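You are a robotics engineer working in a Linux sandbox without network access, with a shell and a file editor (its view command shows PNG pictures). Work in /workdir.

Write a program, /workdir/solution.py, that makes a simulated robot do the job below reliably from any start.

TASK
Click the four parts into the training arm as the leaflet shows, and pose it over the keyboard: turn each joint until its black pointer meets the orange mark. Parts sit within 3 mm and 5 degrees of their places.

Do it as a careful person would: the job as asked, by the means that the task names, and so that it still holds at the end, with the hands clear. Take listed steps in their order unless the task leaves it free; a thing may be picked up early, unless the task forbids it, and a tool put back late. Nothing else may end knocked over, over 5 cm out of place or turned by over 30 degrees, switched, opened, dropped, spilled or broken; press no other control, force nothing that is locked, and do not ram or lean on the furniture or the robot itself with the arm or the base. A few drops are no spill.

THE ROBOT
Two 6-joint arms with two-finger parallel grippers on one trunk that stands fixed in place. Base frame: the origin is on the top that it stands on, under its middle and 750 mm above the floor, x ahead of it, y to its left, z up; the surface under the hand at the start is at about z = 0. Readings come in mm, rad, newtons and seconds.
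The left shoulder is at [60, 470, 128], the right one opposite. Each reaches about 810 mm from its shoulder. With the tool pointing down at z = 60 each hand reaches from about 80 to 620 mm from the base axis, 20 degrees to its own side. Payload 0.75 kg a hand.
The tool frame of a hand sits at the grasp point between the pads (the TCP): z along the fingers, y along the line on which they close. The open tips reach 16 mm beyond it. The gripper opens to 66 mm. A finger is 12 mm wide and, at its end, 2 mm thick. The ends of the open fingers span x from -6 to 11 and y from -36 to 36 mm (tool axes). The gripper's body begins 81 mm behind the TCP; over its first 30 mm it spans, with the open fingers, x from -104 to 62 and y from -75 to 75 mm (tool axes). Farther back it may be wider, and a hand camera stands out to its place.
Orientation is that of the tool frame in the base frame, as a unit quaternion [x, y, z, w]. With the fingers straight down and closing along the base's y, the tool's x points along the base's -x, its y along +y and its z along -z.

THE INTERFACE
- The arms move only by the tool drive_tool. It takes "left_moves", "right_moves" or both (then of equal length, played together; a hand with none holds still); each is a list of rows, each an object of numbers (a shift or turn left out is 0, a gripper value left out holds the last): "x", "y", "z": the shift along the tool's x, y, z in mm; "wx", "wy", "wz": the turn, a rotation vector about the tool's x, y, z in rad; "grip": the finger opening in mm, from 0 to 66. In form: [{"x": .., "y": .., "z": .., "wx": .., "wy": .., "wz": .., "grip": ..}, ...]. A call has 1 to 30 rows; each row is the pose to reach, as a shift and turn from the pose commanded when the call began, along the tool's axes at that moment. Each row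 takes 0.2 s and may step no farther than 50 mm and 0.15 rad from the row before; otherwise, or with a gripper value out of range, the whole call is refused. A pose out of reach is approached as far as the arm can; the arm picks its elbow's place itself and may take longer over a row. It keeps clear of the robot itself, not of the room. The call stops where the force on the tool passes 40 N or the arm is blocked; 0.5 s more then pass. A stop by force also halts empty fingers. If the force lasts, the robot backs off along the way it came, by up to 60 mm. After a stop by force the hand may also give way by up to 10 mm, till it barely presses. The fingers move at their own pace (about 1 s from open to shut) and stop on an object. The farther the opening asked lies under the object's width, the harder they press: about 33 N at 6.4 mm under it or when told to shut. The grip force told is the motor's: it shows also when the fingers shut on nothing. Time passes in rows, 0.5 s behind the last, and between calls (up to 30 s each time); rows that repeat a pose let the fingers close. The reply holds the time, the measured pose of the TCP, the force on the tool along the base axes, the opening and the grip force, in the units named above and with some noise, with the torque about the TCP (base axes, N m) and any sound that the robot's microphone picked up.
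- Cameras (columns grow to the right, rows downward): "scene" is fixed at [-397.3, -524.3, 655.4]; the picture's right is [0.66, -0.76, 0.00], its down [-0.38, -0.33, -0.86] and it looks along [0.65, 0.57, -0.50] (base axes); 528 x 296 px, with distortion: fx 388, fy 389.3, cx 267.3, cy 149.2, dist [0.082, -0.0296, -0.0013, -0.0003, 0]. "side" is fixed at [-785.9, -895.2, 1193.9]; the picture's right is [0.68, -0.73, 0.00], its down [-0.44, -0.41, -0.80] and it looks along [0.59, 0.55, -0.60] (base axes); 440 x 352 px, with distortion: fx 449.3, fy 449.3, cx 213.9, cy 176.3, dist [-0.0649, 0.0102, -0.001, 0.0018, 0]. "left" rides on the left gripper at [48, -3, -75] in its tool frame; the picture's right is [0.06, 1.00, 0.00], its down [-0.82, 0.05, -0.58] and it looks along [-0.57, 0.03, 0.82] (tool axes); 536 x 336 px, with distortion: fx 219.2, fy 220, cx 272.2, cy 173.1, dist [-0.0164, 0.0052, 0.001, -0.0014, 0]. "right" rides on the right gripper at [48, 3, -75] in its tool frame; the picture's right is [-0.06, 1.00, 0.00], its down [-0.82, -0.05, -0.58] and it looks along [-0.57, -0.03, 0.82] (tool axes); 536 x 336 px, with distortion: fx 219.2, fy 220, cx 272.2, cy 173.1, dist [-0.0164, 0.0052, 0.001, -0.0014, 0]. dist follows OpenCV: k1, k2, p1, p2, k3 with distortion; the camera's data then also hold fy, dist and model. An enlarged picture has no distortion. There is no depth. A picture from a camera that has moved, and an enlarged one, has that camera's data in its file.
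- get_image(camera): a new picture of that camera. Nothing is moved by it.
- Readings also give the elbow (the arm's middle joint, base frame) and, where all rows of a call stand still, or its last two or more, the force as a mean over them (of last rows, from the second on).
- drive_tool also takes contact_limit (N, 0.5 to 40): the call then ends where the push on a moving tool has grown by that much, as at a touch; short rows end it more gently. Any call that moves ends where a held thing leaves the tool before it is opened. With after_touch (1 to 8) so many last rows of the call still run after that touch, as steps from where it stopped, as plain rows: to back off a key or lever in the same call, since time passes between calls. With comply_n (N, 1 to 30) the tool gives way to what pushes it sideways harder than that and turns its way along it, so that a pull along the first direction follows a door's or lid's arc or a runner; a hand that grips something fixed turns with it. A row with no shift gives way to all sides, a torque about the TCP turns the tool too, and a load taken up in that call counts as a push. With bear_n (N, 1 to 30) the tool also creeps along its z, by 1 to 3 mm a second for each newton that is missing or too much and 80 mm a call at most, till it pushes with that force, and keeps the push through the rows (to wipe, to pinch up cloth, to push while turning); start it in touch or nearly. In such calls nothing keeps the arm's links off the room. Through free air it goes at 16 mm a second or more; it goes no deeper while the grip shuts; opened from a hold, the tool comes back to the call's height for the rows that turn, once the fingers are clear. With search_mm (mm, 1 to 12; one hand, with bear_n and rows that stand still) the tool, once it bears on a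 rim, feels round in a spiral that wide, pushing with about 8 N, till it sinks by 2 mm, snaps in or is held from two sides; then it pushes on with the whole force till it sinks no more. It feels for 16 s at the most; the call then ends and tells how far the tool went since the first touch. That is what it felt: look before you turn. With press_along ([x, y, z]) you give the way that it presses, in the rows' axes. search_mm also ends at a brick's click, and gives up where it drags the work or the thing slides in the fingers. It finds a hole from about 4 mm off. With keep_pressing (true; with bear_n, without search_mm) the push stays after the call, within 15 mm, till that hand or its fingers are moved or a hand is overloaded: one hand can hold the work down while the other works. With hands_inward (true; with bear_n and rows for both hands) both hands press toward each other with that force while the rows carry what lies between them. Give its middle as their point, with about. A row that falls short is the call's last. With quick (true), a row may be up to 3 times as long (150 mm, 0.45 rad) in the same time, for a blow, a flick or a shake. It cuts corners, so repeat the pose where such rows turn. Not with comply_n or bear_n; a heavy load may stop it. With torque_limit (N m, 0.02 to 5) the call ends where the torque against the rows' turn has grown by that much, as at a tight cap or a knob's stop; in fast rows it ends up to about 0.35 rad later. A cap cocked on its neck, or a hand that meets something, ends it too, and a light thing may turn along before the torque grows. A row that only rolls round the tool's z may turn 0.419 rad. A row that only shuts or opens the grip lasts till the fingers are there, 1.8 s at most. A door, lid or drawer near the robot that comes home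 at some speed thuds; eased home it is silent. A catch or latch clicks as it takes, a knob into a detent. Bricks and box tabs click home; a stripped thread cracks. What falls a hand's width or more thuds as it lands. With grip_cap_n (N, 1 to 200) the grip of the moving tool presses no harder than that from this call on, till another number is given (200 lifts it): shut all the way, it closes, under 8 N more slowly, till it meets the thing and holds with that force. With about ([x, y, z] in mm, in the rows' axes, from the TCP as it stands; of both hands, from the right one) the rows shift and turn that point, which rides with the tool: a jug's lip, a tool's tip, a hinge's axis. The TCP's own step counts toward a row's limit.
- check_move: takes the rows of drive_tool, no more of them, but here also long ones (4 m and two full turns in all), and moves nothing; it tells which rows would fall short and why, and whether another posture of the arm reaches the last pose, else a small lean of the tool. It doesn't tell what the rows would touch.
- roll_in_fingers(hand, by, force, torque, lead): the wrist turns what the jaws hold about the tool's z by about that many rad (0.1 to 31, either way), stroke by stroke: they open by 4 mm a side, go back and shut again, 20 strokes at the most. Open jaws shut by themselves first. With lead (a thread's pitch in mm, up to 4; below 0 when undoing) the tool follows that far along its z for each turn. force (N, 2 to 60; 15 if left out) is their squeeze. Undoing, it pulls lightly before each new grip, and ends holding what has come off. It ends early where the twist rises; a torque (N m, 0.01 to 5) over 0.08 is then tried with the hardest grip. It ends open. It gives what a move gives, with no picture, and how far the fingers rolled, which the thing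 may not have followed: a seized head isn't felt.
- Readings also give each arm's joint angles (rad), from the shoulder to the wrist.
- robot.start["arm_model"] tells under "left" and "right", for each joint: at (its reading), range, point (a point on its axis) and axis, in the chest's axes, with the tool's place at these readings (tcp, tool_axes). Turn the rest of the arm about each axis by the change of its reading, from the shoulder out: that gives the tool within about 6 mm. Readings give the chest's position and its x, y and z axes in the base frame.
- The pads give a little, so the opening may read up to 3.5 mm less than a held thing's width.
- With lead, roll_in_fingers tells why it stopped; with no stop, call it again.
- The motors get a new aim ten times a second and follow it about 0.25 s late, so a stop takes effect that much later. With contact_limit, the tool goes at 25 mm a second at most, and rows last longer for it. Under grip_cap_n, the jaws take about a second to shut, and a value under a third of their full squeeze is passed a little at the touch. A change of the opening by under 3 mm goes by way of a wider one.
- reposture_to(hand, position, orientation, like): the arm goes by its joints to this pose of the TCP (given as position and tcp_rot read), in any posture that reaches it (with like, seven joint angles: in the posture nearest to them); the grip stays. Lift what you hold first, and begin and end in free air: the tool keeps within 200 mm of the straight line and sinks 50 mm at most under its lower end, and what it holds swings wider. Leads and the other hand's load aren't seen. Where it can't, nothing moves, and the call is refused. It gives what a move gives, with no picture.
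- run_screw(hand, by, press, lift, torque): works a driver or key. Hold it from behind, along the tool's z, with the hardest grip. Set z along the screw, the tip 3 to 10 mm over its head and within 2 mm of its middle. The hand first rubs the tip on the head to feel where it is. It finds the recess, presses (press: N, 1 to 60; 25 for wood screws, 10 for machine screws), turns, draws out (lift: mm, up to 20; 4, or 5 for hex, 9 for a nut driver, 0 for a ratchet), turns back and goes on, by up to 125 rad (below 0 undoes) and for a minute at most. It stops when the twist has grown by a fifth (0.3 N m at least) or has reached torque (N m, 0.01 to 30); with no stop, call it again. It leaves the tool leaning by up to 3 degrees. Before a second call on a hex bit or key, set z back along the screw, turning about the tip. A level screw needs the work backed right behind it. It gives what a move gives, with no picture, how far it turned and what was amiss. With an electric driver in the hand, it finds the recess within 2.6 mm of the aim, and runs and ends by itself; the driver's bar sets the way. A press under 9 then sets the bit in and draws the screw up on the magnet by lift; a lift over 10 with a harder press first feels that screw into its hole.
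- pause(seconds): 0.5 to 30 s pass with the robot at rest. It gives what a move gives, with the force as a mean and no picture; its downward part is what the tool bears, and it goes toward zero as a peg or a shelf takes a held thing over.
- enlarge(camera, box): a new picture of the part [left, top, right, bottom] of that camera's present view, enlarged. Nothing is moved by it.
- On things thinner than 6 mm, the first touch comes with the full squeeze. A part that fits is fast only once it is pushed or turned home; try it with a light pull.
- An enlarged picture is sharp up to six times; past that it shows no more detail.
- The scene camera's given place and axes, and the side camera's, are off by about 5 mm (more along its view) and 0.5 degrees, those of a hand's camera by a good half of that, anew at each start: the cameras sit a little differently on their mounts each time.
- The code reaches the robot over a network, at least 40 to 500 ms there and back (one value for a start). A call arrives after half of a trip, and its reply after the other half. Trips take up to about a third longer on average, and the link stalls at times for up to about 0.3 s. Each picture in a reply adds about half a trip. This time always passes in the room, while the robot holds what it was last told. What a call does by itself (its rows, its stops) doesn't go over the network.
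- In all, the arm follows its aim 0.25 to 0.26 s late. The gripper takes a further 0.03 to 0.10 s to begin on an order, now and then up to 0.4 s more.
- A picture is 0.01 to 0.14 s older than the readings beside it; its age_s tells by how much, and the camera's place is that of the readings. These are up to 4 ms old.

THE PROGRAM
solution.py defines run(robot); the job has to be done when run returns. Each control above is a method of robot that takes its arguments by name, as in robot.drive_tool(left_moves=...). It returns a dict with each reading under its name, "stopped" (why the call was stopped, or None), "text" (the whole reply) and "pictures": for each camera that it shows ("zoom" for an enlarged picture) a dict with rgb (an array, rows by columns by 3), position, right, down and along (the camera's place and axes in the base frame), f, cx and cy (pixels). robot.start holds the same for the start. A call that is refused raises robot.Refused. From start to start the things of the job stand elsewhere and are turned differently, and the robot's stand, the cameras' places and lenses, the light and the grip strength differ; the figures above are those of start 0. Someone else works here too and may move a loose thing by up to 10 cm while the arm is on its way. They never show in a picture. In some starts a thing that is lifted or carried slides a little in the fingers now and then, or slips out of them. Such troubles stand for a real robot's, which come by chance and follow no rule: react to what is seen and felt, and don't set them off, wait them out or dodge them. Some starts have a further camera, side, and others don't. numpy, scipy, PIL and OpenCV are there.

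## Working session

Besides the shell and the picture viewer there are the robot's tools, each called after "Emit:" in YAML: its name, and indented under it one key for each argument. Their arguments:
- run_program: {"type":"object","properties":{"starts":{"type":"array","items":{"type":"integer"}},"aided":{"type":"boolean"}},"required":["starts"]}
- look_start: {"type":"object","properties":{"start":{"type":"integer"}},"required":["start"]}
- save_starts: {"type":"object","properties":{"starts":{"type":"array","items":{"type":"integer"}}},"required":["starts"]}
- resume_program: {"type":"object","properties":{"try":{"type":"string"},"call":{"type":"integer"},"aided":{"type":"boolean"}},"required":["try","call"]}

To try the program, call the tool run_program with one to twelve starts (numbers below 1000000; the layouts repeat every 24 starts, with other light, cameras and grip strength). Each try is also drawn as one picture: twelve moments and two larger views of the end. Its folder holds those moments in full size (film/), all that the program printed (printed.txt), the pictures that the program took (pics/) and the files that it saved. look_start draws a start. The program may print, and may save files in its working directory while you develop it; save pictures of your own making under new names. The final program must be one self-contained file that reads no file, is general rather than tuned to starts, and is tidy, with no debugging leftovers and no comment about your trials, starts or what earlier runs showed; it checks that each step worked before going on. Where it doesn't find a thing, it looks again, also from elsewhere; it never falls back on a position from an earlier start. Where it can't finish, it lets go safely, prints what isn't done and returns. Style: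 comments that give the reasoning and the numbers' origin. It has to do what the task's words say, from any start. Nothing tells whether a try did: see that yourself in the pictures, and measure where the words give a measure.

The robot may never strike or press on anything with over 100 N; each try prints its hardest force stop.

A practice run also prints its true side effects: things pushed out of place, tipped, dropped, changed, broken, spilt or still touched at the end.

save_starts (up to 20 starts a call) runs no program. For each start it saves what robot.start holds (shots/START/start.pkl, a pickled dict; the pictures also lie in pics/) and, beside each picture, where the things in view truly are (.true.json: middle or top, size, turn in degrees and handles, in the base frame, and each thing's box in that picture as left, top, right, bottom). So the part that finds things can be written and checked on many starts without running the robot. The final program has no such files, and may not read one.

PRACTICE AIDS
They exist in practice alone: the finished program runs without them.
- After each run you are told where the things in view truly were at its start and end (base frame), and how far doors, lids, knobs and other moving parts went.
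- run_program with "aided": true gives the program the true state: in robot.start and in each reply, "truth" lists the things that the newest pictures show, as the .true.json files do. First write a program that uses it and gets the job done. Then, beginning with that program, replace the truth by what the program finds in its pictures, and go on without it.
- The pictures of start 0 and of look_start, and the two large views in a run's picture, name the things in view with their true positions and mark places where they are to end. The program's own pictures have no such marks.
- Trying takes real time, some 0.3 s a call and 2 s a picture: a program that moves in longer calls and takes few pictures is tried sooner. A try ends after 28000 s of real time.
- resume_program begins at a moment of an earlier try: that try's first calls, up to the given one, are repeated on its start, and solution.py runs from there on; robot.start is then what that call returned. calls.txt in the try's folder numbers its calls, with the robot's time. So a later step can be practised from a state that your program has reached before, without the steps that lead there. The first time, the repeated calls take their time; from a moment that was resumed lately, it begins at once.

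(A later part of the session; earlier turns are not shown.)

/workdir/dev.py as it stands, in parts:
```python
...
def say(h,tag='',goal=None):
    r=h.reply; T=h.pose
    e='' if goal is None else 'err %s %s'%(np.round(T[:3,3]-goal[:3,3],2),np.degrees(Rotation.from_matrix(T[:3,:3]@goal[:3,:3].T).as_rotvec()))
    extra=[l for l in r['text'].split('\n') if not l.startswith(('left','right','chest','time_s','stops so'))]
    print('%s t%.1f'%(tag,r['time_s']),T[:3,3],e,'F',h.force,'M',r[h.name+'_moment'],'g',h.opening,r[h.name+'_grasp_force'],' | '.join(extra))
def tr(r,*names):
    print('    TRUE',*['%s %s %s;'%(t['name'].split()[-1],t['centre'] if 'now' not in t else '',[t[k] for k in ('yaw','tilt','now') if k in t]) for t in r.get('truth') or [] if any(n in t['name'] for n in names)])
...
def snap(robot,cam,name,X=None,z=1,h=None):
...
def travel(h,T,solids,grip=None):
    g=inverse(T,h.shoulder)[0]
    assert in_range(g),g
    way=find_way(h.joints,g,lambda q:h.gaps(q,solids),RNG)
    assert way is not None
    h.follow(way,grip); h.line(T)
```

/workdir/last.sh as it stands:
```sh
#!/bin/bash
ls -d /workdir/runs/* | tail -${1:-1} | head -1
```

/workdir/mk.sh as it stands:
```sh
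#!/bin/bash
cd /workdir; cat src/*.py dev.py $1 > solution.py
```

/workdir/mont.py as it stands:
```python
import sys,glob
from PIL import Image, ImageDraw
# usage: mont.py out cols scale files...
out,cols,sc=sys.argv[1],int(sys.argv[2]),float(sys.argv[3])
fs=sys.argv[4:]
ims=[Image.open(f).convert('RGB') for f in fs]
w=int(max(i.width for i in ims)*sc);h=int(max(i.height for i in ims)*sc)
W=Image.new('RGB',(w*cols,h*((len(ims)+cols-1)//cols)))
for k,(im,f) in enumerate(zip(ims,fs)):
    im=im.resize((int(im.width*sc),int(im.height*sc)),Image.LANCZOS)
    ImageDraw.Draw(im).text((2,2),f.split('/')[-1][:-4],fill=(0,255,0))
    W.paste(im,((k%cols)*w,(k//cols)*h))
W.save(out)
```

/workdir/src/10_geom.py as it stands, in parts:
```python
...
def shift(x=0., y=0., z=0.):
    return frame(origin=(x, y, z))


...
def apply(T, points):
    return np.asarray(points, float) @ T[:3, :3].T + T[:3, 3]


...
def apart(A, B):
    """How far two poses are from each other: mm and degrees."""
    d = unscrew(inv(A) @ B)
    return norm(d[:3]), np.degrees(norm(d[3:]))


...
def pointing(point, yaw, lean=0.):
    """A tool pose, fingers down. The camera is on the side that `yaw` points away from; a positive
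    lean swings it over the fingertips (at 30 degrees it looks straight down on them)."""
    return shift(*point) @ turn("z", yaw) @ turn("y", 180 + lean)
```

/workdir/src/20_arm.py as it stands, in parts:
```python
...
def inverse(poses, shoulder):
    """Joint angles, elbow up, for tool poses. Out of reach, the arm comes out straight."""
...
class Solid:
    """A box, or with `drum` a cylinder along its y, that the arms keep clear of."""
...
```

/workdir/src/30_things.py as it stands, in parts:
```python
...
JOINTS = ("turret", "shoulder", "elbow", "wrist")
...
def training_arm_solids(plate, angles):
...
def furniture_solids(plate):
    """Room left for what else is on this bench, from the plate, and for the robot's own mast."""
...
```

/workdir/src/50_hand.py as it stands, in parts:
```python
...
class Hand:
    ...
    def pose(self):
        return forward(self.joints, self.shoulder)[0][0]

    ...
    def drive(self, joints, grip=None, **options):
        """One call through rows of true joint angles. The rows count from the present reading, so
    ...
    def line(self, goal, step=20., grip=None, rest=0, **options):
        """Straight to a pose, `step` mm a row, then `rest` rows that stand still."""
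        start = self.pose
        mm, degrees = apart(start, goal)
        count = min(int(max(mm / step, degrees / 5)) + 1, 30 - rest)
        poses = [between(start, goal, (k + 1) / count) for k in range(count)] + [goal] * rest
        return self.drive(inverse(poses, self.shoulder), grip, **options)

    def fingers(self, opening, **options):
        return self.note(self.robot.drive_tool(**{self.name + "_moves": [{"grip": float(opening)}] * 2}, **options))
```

View /workdir/v/a.png

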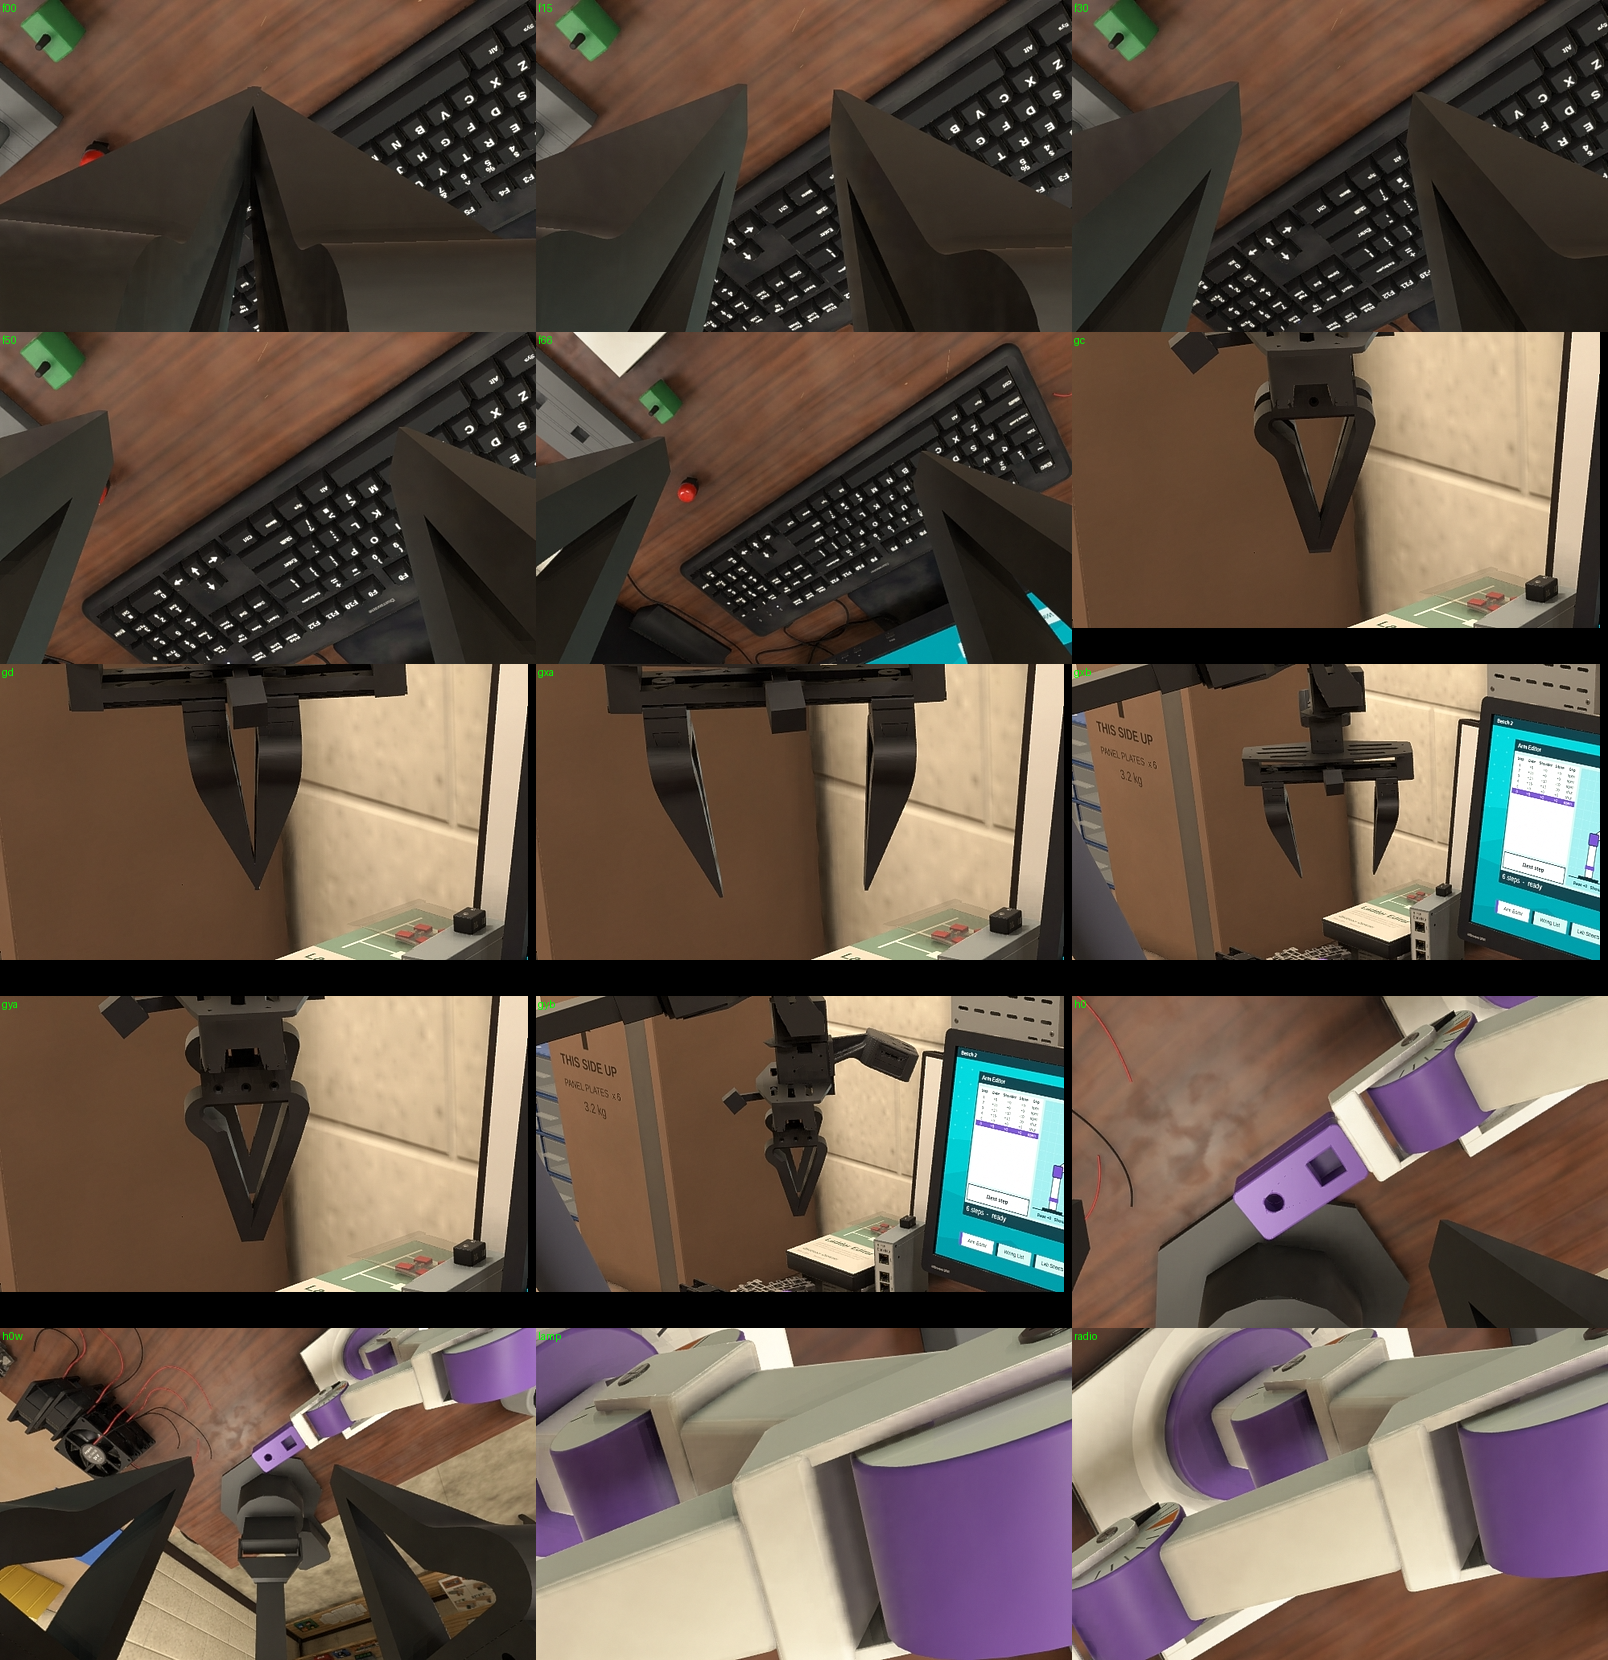

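```bash
cd /workdir && cat > e8.py <<'EOF'
def run(robot):
    L,R=Hand(robot,'left'),Hand(robot,'right')
    W=shift(170,210,0)
    sol=training_arm_solids(W,[90,0,45,-45])+furniture_solids(W)+[Solid('rack',shift(207,50),(-125,-35,0),(125,35,20)),Solid('sty',shift(307,53),(-8,-8,0),(8,8,106))]
    rng=np.random.default_rng(1)
    band=np.array([4,8,9,4,2,2])*1e-3
    log=[]
    for name,T0 in (('far',pointing((470,285,190),195,10)),):
        travel(L,T0,sol)
        for mode in ('plain','kick','kick3'):
          for trial in range(8):
            G=shift(*rng.normal(size=3)*1.5)@T0; errs=[]
            for it in range(4):
                q=L.joints
                if mode=='plain': L.line(G,rest=2)
                else:
                    goal=G.copy()
                    if mode=='kick3': goal[:3,:3]=L.pose[:3,:3]
                    e=inverse(goal,L.shoulder)[0]-q
                    k=band*np.clip(e/.001,-1,1)
                    L.drive([q+e+k]*4+[q+e])
                    log.append((mode,e,L.joints-q))
                errs.append('%s%.1f'%(L.pose[:3,3]-G[:3,3],apart(L.pose,G)[1]))
            print(mode,*errs)
    for m,e,d in log: print(m,e*1000,(e-d)*1000*np.sign(e))
    print('\n'*3000)
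EOF
./mk.sh e8.py
```

```text
(no output)
```

Emit:
run_program:
  starts: [0]
  aided: true

```text
start 0: the program ran to its end; ended at 169 s after 99 calls; force stops 0; side effects: none; picture: runs/018_start0/film.png
truly, at the start (base frame, mm): battery pack middle [152.0, -51.0, 18.0], turned -7.0 degrees; radio receiver middle [282.0, 144.0, 25.0], turned 177.0 degrees; signal lamp middle [366.0, 90.0, 16.0], turned 40.0 degrees; stylus middle [307.0, 53.0, 63.0], turned 2.0 degrees; usb stick middle [372.0, -192.0, 154.0], turned -177.0 degrees; training arm elbow middle [192.0, 274.0, 166.0], turned to 45.0 degrees (shut -75.0, open 45.0); training arm wrist middle [192.0, 348.0, 145.0], turned to -45.0 degrees (shut -75.0, open 75.0); training arm shoulder middle [192.0, 210.0, 196.0], turned to 0.0 degrees (shut -30.0, open 75.0); left mouse button middle [322.0, -44.0, 23.0], slid to -0.0 (shut 0.0, open 1.0); scroll wheel middle [325.0, -59.0, 22.0], turned to -0.0 degrees (shut 0.0, open 360.0); right mouse button middle [318.0, -73.0, 23.0], slid to -0.0 (shut 0.0, open 1.0); disc tray middle [451.0, -214.0, 262.0], slid to 0.0 (shut 0.0, open 130.0); mouse middle [295.0, -55.0, 18.0], turned -98.0 degrees; keypad point key middle [469.0, 21.0, 20.0], slid to -0.0 (shut 0.0, open 4.0); keypad enter key middle [479.0, 2.0, 21.0], slid to -0.0 (shut 0.0, open 4.0); keypad zero key middle [468.0, 49.0, 20.0], slid to -0.0 (shut 0.0, open 4.0)
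truly, at the end (base frame, mm): battery pack middle [152.0, -51.0, 18.0], turned -7.0 degrees; radio receiver middle [282.0, 144.0, 25.0], turned 177.0 degrees; signal lamp middle [366.0, 90.0, 16.0], turned 40.0 degrees; stylus middle [307.0, 53.0, 63.0], turned 2.0 degrees; letter b key middle [481.0, 292.0, 22.0], slid to -0.0 (shut 0.0, open 4.0); letter n key middle [482.0, 273.0, 22.0], slid to -0.0 (shut 0.0, open 4.0); space key middle [462.0, 290.0, 20.0], slid to -0.0 (shut 0.0, open 4.0); letter h key middle [501.0, 283.0, 23.0], slid to -0.0 (shut 0.0, open 4.0); letter v key middle [481.0, 311.0, 22.0], slid to -0.0 (shut 0.0, open 4.0); usb stick middle [372.0, -192.0, 154.0], turned -177.0 degrees; letter g key middle [500.0, 302.0, 23.0], slid to -0.0 (shut 0.0, open 4.0); letter j key middle [501.0, 264.0, 23.0], slid to -0.0 (shut 0.0, open 4.0); letter m key middle [482.0, 254.0, 22.0], slid to -0.0 (shut 0.0, open 4.0); letter f key middle [500.0, 321.0, 23.0], slid to -0.0 (shut 0.0, open 4.0); letter y key middle [520.0, 289.0, 24.0], slid to -0.0 (shut 0.0, open 4.0); letter c key middle [481.0, 331.0, 22.0], slid to -0.0 (shut 0.0, open 4.0)
truly, parts that move: training arm elbow turns from -75 (shut) to 45 (open) degrees: 45 at the start, 45 to 45 on the way, 45 at the end; training arm wrist turns from -75 (shut) to 75 (open) degrees: -45 at the start, -45 to -45 on the way, -45 at the end; training arm shoulder turns from -30 (shut) to 75 (open) degrees: 0 at the start, 0 to 0 on the way, 0 at the end; left mouse button slides from 0 (shut) to 1 (open) mm: -0 at the start, -0 to -0 on the way, -0 at the end; scroll wheel turns from 0 (shut) to 360 (open) degrees: -0 at the start, -0 to -0 on the way, -0 at the end; right mouse button slides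 from 0 (shut) to 1 (open) mm: -0 at the start, -0 to -0 on the way, -0 at the end; disc tray slides from 0 (shut) to 130 (open) mm: 0 at the start, 0 to 0 on the way, 0 at the end; keypad point key slides from 0 (shut) to 4 (open) mm: -0 at the start, -0 to -0 on the way, -0 at the end
```

```bash
cd /workdir && d=$(./last.sh); grep . $d/printed.txt | cut -c1-230 | head -60
```

```text
plain [ 1.7  0.2 -0.4]0.4 [ 1.7  0.1 -0.8]0.4 [ 0.3 -1.4 -1.8]0.4 [ 0.3 -0.9 -1.8]0.3
plain [-0.4  0.5  0.3]0.2 [-0.6  0.5  0.4]0.2 [-0.4  1.   0.6]0.2 [-2.1  1.3  1. ]0.4
plain [-1.3  0.1  1.9]0.5 [ 0.2 -0.7  0.5]0.3 [-0.3 -1.9  0.3]0.3 [ 0.8 -0.9  0.4]0.2
plain [ 0.1 -0.3  0.4]0.3 [ 0.3  0.4 -1. ]0.2 [-0.4  0.8 -0.6]0.4 [ 0.1 -0.   0.2]0.3
plain [ 3.1  0.4 -0.7]0.4 [ 1.5  0.5 -2.1]0.4 [ 0.2 -0.1 -1.9]0.4 [-0.6 -0.2 -1.9]0.6
plain [-3.  -2.1 -2. ]0.4 [-1.5  0.  -1. ]0.4 [0.6 0.4 3.2]0.4 [1.4 0.6 3.6]0.6
plain [2.1 1.  3. ]0.3 [ 1.   1.3 -1.4]0.3 [-0.6 -1.  -3.9]0.3 [-2.2  0.4 -3.6]0.7
plain [-1.9 -2.8 -1.6]0.4 [0.  0.1 0.2]0.2 [0.1 0.2 0.7]0.2 [0.2 0.3 1.1]0.3
kick [1.6 1.9 3.3]0.5 [-1.8 -0.5  1.3]0.3 [ 1.1 -0.9  1.9]0.6 [-1.3  1.1 -0.3]0.3
kick [1.3 0.1 2.4]0.5 [-2.   0.3 -1.8]0.5 [ 1.9 -0.9  1.9]0.5 [-0.9  0.1 -0.4]0.3
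kick [ 2.5 -0.7  0.3]0.5 [-2.8  0.6 -4.4]0.9 [ 3.  -0.1  2.6]0.7 [-2.4  0.2 -2. ]0.5
kick [ 2.6 -0.1  2.8]0.5 [-1.2  0.8 -2.6]0.4 [-1.4  0.3  0.3]0.2 [ 1.6 -1.   3.9]0.6
kick [-0.4  0.2 -2.8]0.5 [ 1.  -0.7 -0.4]0.1 [-2.   0.8 -1.6]0.3 [ 1.  -0.6  3.1]0.6
kick [-1.4  0.5 -1.4]0.3 [ 0.4 -1.1  1.6]0.3 [-0.5 -0.1  0.7]0.2 [-0.7  0.4 -0.7]0.2
kick [ 2.7 -0.1  1.1]0.5 [-1.9  1.7 -3.3]0.7 [ 0.5 -1.1  0.4]0.3 [-0.1  0.5 -0.5]0.3
kick [-0.6 -1.4 -1.1]0.5 [1.  0.5 1. ]0.4 [-1.4  0.1 -1.3]0.4 [ 1.5 -0.6  1.9]0.6
kick3 [-0.4 -0.1 -2.2]0.4 [ 0.6 -0.4  1.5]0.6 [-0.5  0.1 -1.3]0.2 [ 0.6 -0.3  1.3]0.6
kick3 [-0.3  1.3 -1.4]0.3 [0.2 1.  0.9]0.4 [-1.8 -0.2 -0.9]0.2 [ 1.2 -0.7  4. ]0.7
kick3 [-0.6  0.9  1.2]0.7 [ 2.  -0.4 -0.5]1.0 [-0.9  0.3 -4.6]0.4 [-0.   0.2  0.9]0.7
kick3 [-0.3 -0.9 -0.1]0.5 [-0.1 -0.9 -0. ]0.5 [-0.9  0.4 -0.5]0.4 [ 1.1 -0.7  3.8]0.7
kick3 [-0.3  0.9 -3.9]0.2 [0.9 0.1 1.9]0.5 [-1.   0.7 -2.4]0.2 [0.2 0.3 2. ]0.4
kick3 [-0.  -0.6 -1.2]0.2 [ 1.1 -1.1  1.3]0.7 [-1.9  0.7 -1.1]0.4 [ 0.2 -0.1  4.1]0.8
kick3 [ 0.2 -0.2 -1.4]0.5 [ 0.3 -0.4 -1. ]0.5 [-0.2  0.6 -0.5]0.6 [-0.3  0.5  0.3]0.6
kick3 [ 0.9 -0.9  1.7]0.8 [-0.9  1.3 -3.3]0.4 [ 1.3 -0.4  3.8]0.7 [-0.9  0.5 -4. ]0.4
kick [-14.1  -1.3  11.    0.5  -5.1 -11. ] [ 7.7 -3.7  5.5  5.2  1.4 13.1]
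kick [ -7.7   3.7   5.5   5.2  -1.4 -13.1] [-2.6  3.3 -0.1  0.7  6.2  2.2]
kick [ 2.6  3.3 -0.1  0.7 -6.2 -2.2] [ 1.4  2.6 -1.6 -2.1 -5.7 -5.9]
kick [ 1.4  2.6  1.6 -2.1  5.7  5.9] [-1.9  4.4 -6.9 -2.3  0.6  1.8]
kick [  8.5   9.7 -16.4   0.9   3.5  12.8] [-1.5  0.7 -6.3 -0.  -0.7 -8.1]
kick [-1.5  0.7  6.3 -0.  -0.7 -8.1] [-1.1  0.7 -6.4 -0.8  2.3 -7. ]
kick [ 1.1  0.7 -6.4  0.8 -2.3  7. ] [-0.2 -1.1 -7.   0.  -2.8 -2.5]
kick [-0.2 -1.1  7.   0.   2.8 -2.5] [-0.7  1.3  0.9  0.1 -5.5 -0.3]
kick [  0.7  13.9 -17.7   0.1  -2.1   0.6] [-0.4 -3.8 -5.5 -1.7 -5.9 -2.1]
kick [-0.4 -3.8  5.5 -1.7  5.9 -2.1] [  0.    2.1 -10.3  -4.   -3.1  -3.8]
kick [ -0.   -2.1 -10.3   4.   -3.1   3.8] [ 1.1  1.7 -9.7 -4.1 -2.9 -0.7]
kick [-1.1 -1.7  9.7 -4.1  2.9 -0.7] [-1.5 -2.2 -9.3 -1.3 -0.4  2.4]
kick [ 6.9 -2.7 -7.5  0.5  2.1  3.5] [ -3.    3.1 -13.3   1.2  -3.    0.2]
kick [-3.  -3.1 13.3  1.2 -3.   0.2] [-0.7 -0.8 -9.5 -2.8 -3.4 -0.3]
kick [ 0.7  0.8 -9.5 -2.8  3.4 -0.3] [ 0.5  2.6  2.4 -0.5 -3.5 -2.1]
kick [ 0.5  2.6 -2.4  0.5 -3.5  2.1] [ -0.4   0.9 -11.    1.6   2.   -1.3]
kick [-11.7  -5.3  22.3   3.2  -5.7 -13.4] [-0.2  4.8 -1.8 -0.2  1.9  3.6]
kick [ 0.2 -4.8 -1.8 -0.2 -1.9 -3.6] [ 0.6  3.3 -3.4  0.4 -1.2 -2.8]
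kick [ 0.6 -3.3  3.4 -0.4  1.2  2.8] [ 0.6 -3.1 -9.1 -0.1  0.1  0.8]
kick [ 0.6  3.1 -9.1  0.1  0.1  0.8] [-0.4  3.4 -4.9  1.4  1.6 -0.9]
kick [ 1.9  5.6  6.1  1.2 -2.   1.1] [  2.4   5.2 -12.4  -4.9  -7.6   1.8]
kick [  2.4   5.2 -12.4  -4.9   7.6   1.8] [ 0.2 -0.1 -5.6 -3.4 -1.7 -0.8]
kick [ 0.2 -0.1  5.6  3.4 -1.7 -0.8] [ 0.4  0.7  3.7  0.6  6.2 -1.6]
kick [ 0.4 -0.7  3.7  0.6 -6.2  1.6] [ 0.3  0.3 -1.6 -1.   2.4  0.2]
kick [ 0.9 -2.  -2.1 -1.2 -0.3  1.1] [-2.7  2.3 -6.3 -0.  -5.  -2.5]
kick [-2.7 -2.3  6.3  0.   5.  -2.5] [ 1.6  1.1 -8.2  0.5 -3.5  1.5]
kick [-1.6 -1.1 -8.2  0.5 -3.5 -1.5] [-1.1  1.6 -3.6  1.1 -0.2 -5. ]
kick [ 1.1 -1.6  3.6  1.1  0.2  5. ] [ 1.3  0.4 -1.2 -5.1 -0.6 -0.1]
kick [ 4.6 -1.8  2.9 -5.4 -3.6  2.9] [-0.4  0.4 -2.6 -8.6 -3.2 -3.4]
kick [-0.4 -0.4 -2.6  8.6  3.2 -3.4] [-0.3  0.1 -2.7 -5.4 -0.1  3.3]
kick [ 0.3 -0.1  2.7 -5.4 -0.1 -3.3] [ 0.7  0.8 -2.6 -1.1  4.3 -2.4]
kick [ 0.7 -0.8 -2.6  1.1 -4.3  2.4] [ 0.3 -2.  -2.4 -1.7 -5.8  2.7]
kick3 [ 3.1 -5.   9.1 -0.3 -4.4  2.6] [-0.3  1.8 -4.3 -2.3 -2.8 -0.1]
kick3 [ 0.7  0.4 -7.9 -0.3  7.3  1.6] [ 0.  -0.3 -5.3 -0.6 -2.2 -0.5]
kick3 [ 0.3 -2.2  8.2  0.1 -6.  -0.4] [ 0.8  2.5 -0.4 -0.9  2.8  1.4]
kick3 [ 0.4  1.3 -6.1 -0.2  4.7  1. ] [-0.4  1.8 -1.5 -0.9  2.5 -0.3]
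```

```bash
cd /workdir && cat >> dev.py <<'EOF'
def angles(r):
    d={t['name'].split()[-1]:t['now'] for t in r.get('truth') or [] if t['name'].startswith('training arm') and 'now' in t}
    return [d.get(k) for k in JOINTS]
def lookat(X,yaw,lean,dist,off=14):
    "tool pose whose camera sees X at dist, `off` degrees from the tool's z"
    T=pointing(X,yaw,lean); o=np.radians(off)
    return T@shift(*-(np.array([48,0,-75])+dist*np.array([-np.sin(o),0,np.cos(o)])))
def goto(h,T,n=3):
    for k in range(n):
        h.line(T,step=10,rest=1)
        if apart(h.pose,T)[0]<1.5: break
EOF
cat > e9.py <<'EOF'
def run(robot):
    L,R=Hand(robot,'left'),Hand(robot,'right')
    L.offsets=np.radians([0.38,0.06,0.65,-0.46,0.5,-0.41])
    W=shift(170-.18,210+1.84,0)
    sol=training_arm_solids(W,[90,0,45,-45])+furniture_solids(W)+[Solid('rack',shift(207,50),(-125,-35,0),(125,35,20)),Solid('sty',shift(307,53),(-8,-8,0),(8,8,106))]
    park=pointing((170,-400,300),0)
    travel(R,park,sol)
    X=np.array([230,40,200.])
    for name,P,z,yaw,lean in (('lamp',(366+2,90+1.8),20,40,0),('sty',(307+2,53+1.8),95,40,0)):
        G=pointing(P+(z,),yaw,lean)@shift(0,0,-8)
        travel(L,shift(z=50)@G,sol,grip=45)
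        snap(robot,'left',name+'_a',np.array(P+(z,)),3,L)
        goto(L,G); say(L,'down',G); snap(robot,'left',name+'_b',np.array(P+(z,)),2,L)
        L.fingers(0); say(L,'shut'); snap(robot,'left',name+'_c',np.array(P+(z,)),2,L)
        L.line(shift(z=100)@G,step=10); say(L,'up')
        for k,yw in enumerate((90,180)):
            travel(L,pointing(X,yw),sol)
            tr(snap(robot,'left',name+'_h%d'%k,apply(L.pose,[0,0,15 if name=='lamp' else 30]),3,L),'lamp','stylus')
            if k==0: 
                T=lookat(X-[0,0,15 if name=='lamp' else 45],90,-65,170); travel(R,T,sol)
            snap(robot,'right',name+'_r%d'%k,X-[0,0,15 if name=='lamp' else 45],4 if name=='lamp' else 2,R)
            if name=='sty':
                snap(robot,'right',name+'_t%d'%k,X-[0,0,75],5,R)
        travel(R,park,sol)
        travel(L,shift(z=100)@G,sol)
        if name=='lamp':
            goto(L,G); L.fingers(45); L.line(shift(z=60)@G)
    print('\n'*3000)
EOF
./mk.sh e9.py
```

```text
(no output)
```

Emit:
run_program:
  starts: [0]
  aided: true

```text
start 0: the program ran to its end; ended at 131 s after 68 calls; force stops 0; side effects: arm stylus is still touched; picture: runs/019_start0/film.png
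truly, at the start (base frame, mm): battery pack middle [152.0, -51.0, 18.0], turned -7.0 degrees; radio receiver middle [282.0, 144.0, 25.0], turned 177.0 degrees; signal lamp middle [366.0, 90.0, 16.0], turned 40.0 degrees; stylus middle [307.0, 53.0, 63.0], turned 2.0 degrees; usb stick middle [372.0, -192.0, 154.0], turned -177.0 degrees; training arm elbow middle [192.0, 274.0, 166.0], turned to 45.0 degrees (shut -75.0, open 45.0); training arm wrist middle [192.0, 348.0, 145.0], turned to -45.0 degrees (shut -75.0, open 75.0); training arm shoulder middle [192.0, 210.0, 196.0], turned to 0.0 degrees (shut -30.0, open 75.0); left mouse button middle [322.0, -44.0, 23.0], slid to -0.0 (shut 0.0, open 1.0); scroll wheel middle [325.0, -59.0, 22.0], turned to -0.0 degrees (shut 0.0, open 360.0); right mouse button middle [318.0, -73.0, 23.0], slid to -0.0 (shut 0.0, open 1.0); disc tray middle [451.0, -214.0, 262.0], slid to 0.0 (shut 0.0, open 130.0); mouse middle [295.0, -55.0, 18.0], turned -98.0 degrees; keypad point key middle [469.0, 21.0, 20.0], slid to -0.0 (shut 0.0, open 4.0); keypad enter key middle [479.0, 2.0, 21.0], slid to -0.0 (shut 0.0, open 4.0); keypad zero key middle [468.0, 49.0, 20.0], slid to -0.0 (shut 0.0, open 4.0)
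truly, at the end (base frame, mm): battery pack middle [152.0, -51.0, 18.0], turned -7.0 degrees; radio receiver middle [282.0, 144.0, 25.0], turned 177.0 degrees; signal lamp middle [370.0, 90.0, 16.0], turned 39.0 degrees; stylus middle [308.0, 51.0, 166.0], turned -3.0 degrees; training arm shoulder middle [192.0, 210.0, 196.0], turned to 0.0 degrees (shut -30.0, open 75.0); left mouse button middle [322.0, -44.0, 23.0], slid to -0.0 (shut 0.0, open 1.0); arm kit rack middle [207.0, 50.0, 40.0], turned 2.0 degrees; mouse middle [295.0, -55.0, 18.0], turned -98.0 degrees; training arm turret middle [192.0, 210.0, 68.0], turned to 90.0 degrees (shut -45.0, open 135.0); keypad zero key middle [468.0, 49.0, 20.0], slid to -0.0 (shut 0.0, open 4.0); right arrow key middle [468.0, 82.0, 20.0], slid to -0.0 (shut 0.0, open 4.0); keypad point key middle [469.0, 21.0, 20.0], slid to -0.0 (shut 0.0, open 4.0); down arrow key middle [467.0, 102.0, 20.0], slid to -0.0 (shut 0.0, open 4.0); left arrow key middle [467.0, 121.0, 20.0], slid to -0.0 (shut 0.0, open 4.0); training arm elbow middle [192.0, 274.0, 166.0], turned to 45.0 degrees (shut -75.0, open 45.0); keypad enter key middle [479.0, 2.0, 21.0], slid to -0.0 (shut 0.0, open 4.0)
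truly, parts that move: training arm elbow turns from -75 (shut) to 45 (open) degrees: 45 at the start, 45 to 45 on the way, 45 at the end; training arm wrist turns from -75 (shut) to 75 (open) degrees: -45 at the start, -45 to -45 on the way, -45 at the end; training arm shoulder turns from -30 (shut) to 75 (open) degrees: 0 at the start, 0 to 0 on the way, 0 at the end; left mouse button slides from 0 (shut) to 1 (open) mm: -0 at the start, -0 to -0 on the way, -0 at the end; scroll wheel turns from 0 (shut) to 360 (open) degrees: -0 at the start, -0 to -0 on the way, -0 at the end; right mouse button slides from 0 (shut) to 1 (open) mm: -0 at the start, -0 to -0 on the way, -0 at the end; disc tray slides from 0 (shut) to 130 (open) mm: 0 at the start, 0 to 0 on the way, 0 at the end; keypad point key slides from 0 (shut) to 4 (open) mm: -0 at the start, -0 to -0 on the way, -0 at the end
```

```bash
cd /workdir && d=$(./last.sh); grep . $d/printed.txt | cut -c1-230 | head -60;  python3 mont.py v/a.png 3 1 $d/lamp*.png $d/sty*.png
```

```text
down t13.7 [367.2  90.8  27.7] err [-0.8 -1.  -0.3] [-0.3  0.   0.1] F [ 1.  -0.3  0.8] M [0.04, 0.03, 0.07] g 44.8 0.1 
shut t15.8 [366.7  91.5  26.6]  F [0.  0.7 2. ] M [-0.03, 0.02, -0.01] g 18.2 32.8 
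up t19.4 [365.7  94.1 112.1]  F [ 0.1 -0.6 -1.9] M [-0.02, -0.01, -0.01] g 18.2 32.3 
    TRUE lamp [228.0, 35.0, 188.0] [89.0, 1]; stylus [307.0, 53.0, 63.0] [2.0, 0];
    TRUE lamp [235.0, 38.0, 189.0] [179.0, 1]; stylus [307.0, 53.0, 63.0] [2.0, 0];
down t80.9 [307.7  56.7  99. ] err [-1.3  1.9 -4. ] [0.5 0.3 0.2] F [-0.7  0.8 -0.9] M [-0.08, 0.01, 0.03] g 45.2 0.1 
shut t83.0 [307.5  56.7  99.2]  F [-1.6  1.7 -0.3] M [-0.04, -0.03, -0.01] g 13.4 33.4 
up t86.8 [311.1  55.4 201.3]  F [-0.6  1.6 -2.2] M [-0.03, -0.03, -0.04] g 13.4 33.5 
    TRUE lamp [370.0, 90.0, 16.0] [39.0, 0]; stylus [233.0, 35.0, 161.0] [47.0, 0];
    TRUE lamp [370.0, 90.0, 16.0] [39.0, 0]; stylus [236.0, 38.0, 164.0] [136.0, 1];
```

View /workdir/v/a.png

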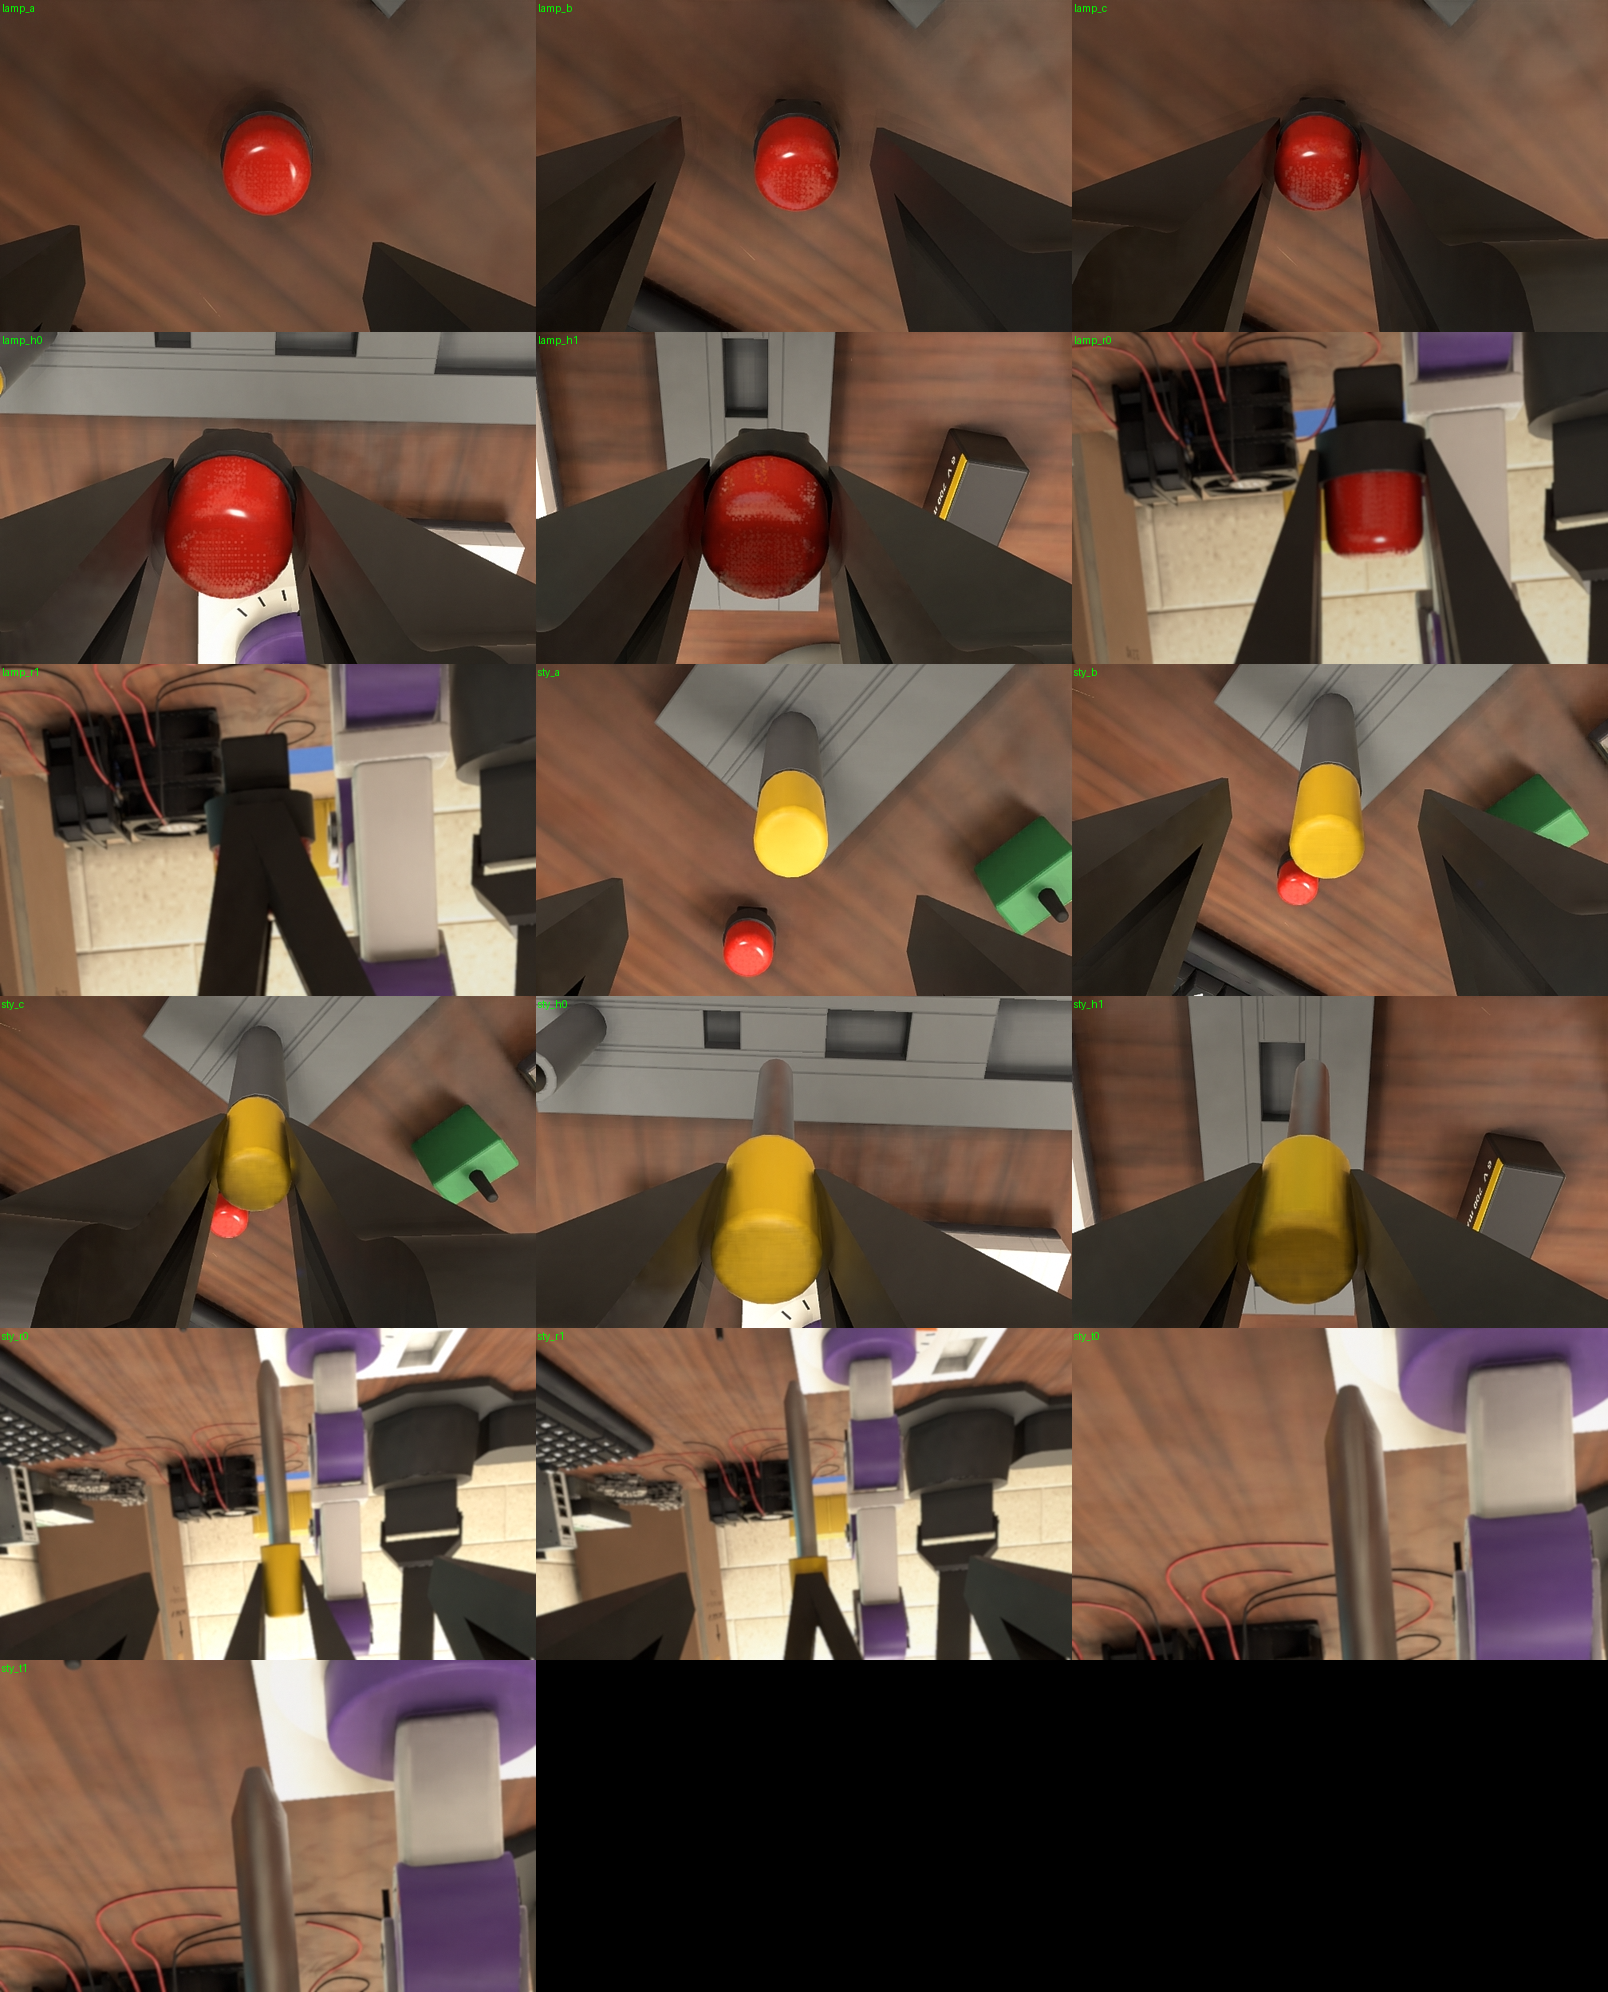

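```bash
cd /workdir && cat > lay.py <<'EOF'
import json,glob,pickle,numpy as np
for n in sorted(map(int,[p.split('/')[-1] for p in glob.glob('shots/*')])):
    T={}
    for f in glob.glob('shots/%d/pics/*.true.json'%n):
        for t in json.load(open(f))['things']: T[t['name']]=t
    s=pickle.load(open('shots/%d/start.pkl'%n,'rb'))
    y0=[t['pivot'][1] for k,t in T.items() if k in('training arm shoulder','training arm turret')]
    y0=y0[0] if y0 else round(T['mouse']['centre'][1]+265)
    o='%2d y0=%3d '%(n,y0)
    for k in ('battery pack','radio receiver','signal lamp','stylus'):
        t=T.get(k); o+=' %s '%k[:3]+('(%4d,%4d) z%2d a%4d t%2d'%(t['centre'][0],t['centre'][1],t['foot_top_z'][0],t['yaw'],t['tilt']) if t else '?'.ljust(26))
    print(o,'L',np.int32(s['left_position']),'R',np.int32(s['right_position']),[T[k]['now'] for k in T if k.startswith('training arm') and 'now' in T[k]])
EOF
python3 lay.py; python3 mont.py v/a.png 4 0.75 $(for n in 1 2 3 5 6 7 8 9 10 11 12 14 15 16 17 18 19 20 21 22 23 28; do echo shots/$n/pics/000_left.png; done)
```

```text
 0 y0=210  bat ( 152, -51) z 0 a  -7 t 0 rad ( 282, 144) z 0 a 177 t 0 sig ( 366,  90) z 0 a  40 t 0 sty ( 307,  53) z20 a   2 t 0 L [320 319 270] R [350 -41 215] [45.0, -45.0, 0.0]
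 1 y0=260  bat (  85,  19) z 0 a  80 t 0 rad ( 311, 175) z 0 a 167 t 0 sig ( 261, 154) z 0 a-104 t 0 sty ( 306,  90) z20 a   1 t 0 L [269 378 322] R [ 394 -471  202] [45.0, 2.5, -36.9]
 2 y0=210  bat ( 109, -31) z 0 a 110 t 0 rad ( 359, 228) z 0 a -42 t 0 sig ( 347, 166) z 0 a  80 t 0 sty ( 330,  55) z20 a   0 t 0 L [273 369 326] R [286 -15 216] [-45.0, 45.0, 0.0]
 3 y0=160  bat ( 154,  -9) z 7 a   2 t 0 rad ( 321, 142) z 0 a  67 t 0 sig ( 203,-105) z 0 a-101 t 0 sty ( 336,  -2) z20 a   2 t 0 L [283 212 311] R [347 -55 215] [0.0, 45.0, -45.0]
 5 y0=210  bat ( 158,  72) z 7 a  -5 t 0 rad ( 198, -23) z 0 a 128 t 0 sig ( 389, -41) z 0 a 128 t 0 sty ( 340,  57) z20 a  -5 t 0 L [389 288 247] R [344 -77 216] [45.0, 0.0, -45.0]
 6 y0=210  bat ( 114, -48) z 0 a -50 t 0 rad ( 386,  34) z 0 a-119 t 0 sig ( 335, 118) z 0 a-100 t 0 sty ( 320,  43) z20 a  -1 t 0 L [335 299 275] R [347 -67 215] [45.0, 0.0, -45.0]
 7 y0=260  bat (  92,  23) z 0 a -26 t 0 rad ( 348, 179) z 0 a -24 t 0 sig ( 385,  72) z 0 a -36 t 0 sty ( 330, 105) z20 a   0 t 0 L [372 370 260] R [ 395 -471  253] [45.0, 2.5, -38.4]
 8 y0=160  bat ( 119, -82) z 0 a-171 t 0 rad ( 378, 101) z 0 a-152 t 0 sig ( 283,  99) z 0 a 115 t 0 sty ( 305,  28) z20 a   2 t 0 L [327 261 265] R [285 -33 238] [45.0, 0.0, -45.0, 90.0]
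 9 y0=260  bat (  57, 116) z 0 a -76 t 0 rad ( 293, 245) z 0 a-126 t 0 sig ( 350, 245) z 0 a  -1 t 0 sty ( 334, 122) z20 a  -2 t 0 L [360 390 312] R [ 394 -472  201] [45.0, 2.5, -39.2]
10 y0=210  bat (  67, -70) z 0 a 112 t 0 rad ( 303, 183) z 0 a  33 t 0 sig ( 383,  19) z 0 a 159 t 0 sty ( 297,  51) z20 a   4 t 0 L [311 280 338] R [347 -67 215] [0.0, 45.0, -45.0]
11 y0=210  bat ( 145,  52) z 7 a   2 t 0 rad ( 204, -57) z 0 a 159 t 0 sig ( 288, 222) z 0 a  69 t 0 sty ( 327,  58) z20 a   2 t 0 L [322 365 291] R [304 -27 243] [-45.0, 45.0, 0.0]
12 y0=210  bat ( 112, -49) z 0 a -81 t 0 rad ( 388,  10) z 0 a  36 t 0 sig ( 371, 241) z 0 a -49 t 0 sty ( 330,  55) z20 a   0 t 0 L [316 310 324] R [351 -33 215] [45.0, 0.0, -45.0]
14 y0=210  bat ( 107, -43) z 0 a  -4 t90 rad ( 318, 191) z 0 a  45 t 0 sig ( 389,  38) z 0 a-140 t 0 sty ( 320,  37) z20 a   0 t 0 L [313 277 281] R [350 -39 215] [0.0, 45.0, -45.0]
15 y0=160  bat ( 113,-106) z 0 a  -2 t 0 rad ( 205,  52) z 0 a 166 t 0 sig ( 373, 150) z 0 a 106 t 0 sty ( 344,  -1) z20 a  -1 t 0 L [331 256 280] R [338 -97 216] [45.0, 0.0, -45.0]
16 y0=210  bat ( 110, -82) z 0 a  80 t 0 rad ( 390, 144) z 0 a 119 t 0 sig ( 347,  11) z 0 a  63 t 0 sty ( 318,  68) z20 a   0 t 0 L [290 202 309] R [351 -52 216] [0.0, 45.0, -45.0]
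17 y0=210  bat (  41,  96) z 0 a  20 t 0 rad ( 331, 199) z 0 a  22 t 0 sig ( 354, 132) z 0 a 154 t 0 sty ( 330,  55) z20 a   0 t 0 L [272 317 325] R [ 394 -471  202] [45.0, 0.0, -45.0]
18 y0=210  bat ( 193, -55) z 0 a -13 t 0 rad ( 304, 138) z 0 a-110 t 0 sig ( 375, 115) z 0 a-177 t 0 sty ( 296,  51) z20 a   2 t 0 L [310 280 337] R [286 -13 215] [0.0, 45.0, -45.0]
19 y0=210  bat (  99, -36) z 0 a -34 t 0 rad ( 295, 136) z 0 a 123 t 0 sig ( 340, 147) z 0 a 169 t 0 sty ( 315,  57) z20 a  -1 t 0 L [376 438 243] R [286 -13 215] [-45.0, 0.0]
20 y0=160  bat ( 177,  22) z 7 a  -2 t 0 rad ( 300, 123) z 0 a   7 t 0 sig ( 206,-100) z 0 a  55 t 0 sty ( 359,  15) z20 a  -2 t 0 L [339 245 260] R [ 333 -110  216] [45.0, 0.0, -45.0]
21 y0=210  bat ( 195, -35) z 0 a -91 t 0 rad ( 222,  52) z 7 a  12 t 0 sig ( 272,   4) z-4 a   5 t91 sty ( 328,  74) z20 a  12 t 0 L [318 271 303] R [350 -40 215] [0.0, 45.0, -45.0]
22 y0=260  bat ( 146,  -7) z 0 a-103 t 0 rad ( 288, 229) z 0 a   5 t 0 sig ( 270,  60) z 0 a  17 t 0 sty ( 330, 105) z20 a   0 t 0 L [290 444 276] R [ 396 -470  268] [-37.5, 45.0, 2.5]
23 y0=160  bat ( 146,  -7) z 7 a  -2 t 0 rad ( 274, 111) z 0 a  95 t 0 sig ( 387, 116) z 0 a-177 t 0 sty ( 328, -12) z20 a  -2 t 0 L [356 298 257] R [352 -31 215] [-45.0, 45.0, 0.0]
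28 y0=210  bat ( 191, -65) z 0 a-166 t 0 rad ( 386, 176) z 0 a-140 t 0 sig ( 279, 171) z 0 a -91 t 0 sty ( 326,  38) z20 a  -4 t 0 L [270 229 331] R [350 -37 215] [0.0, 45.0, -45.0]
```

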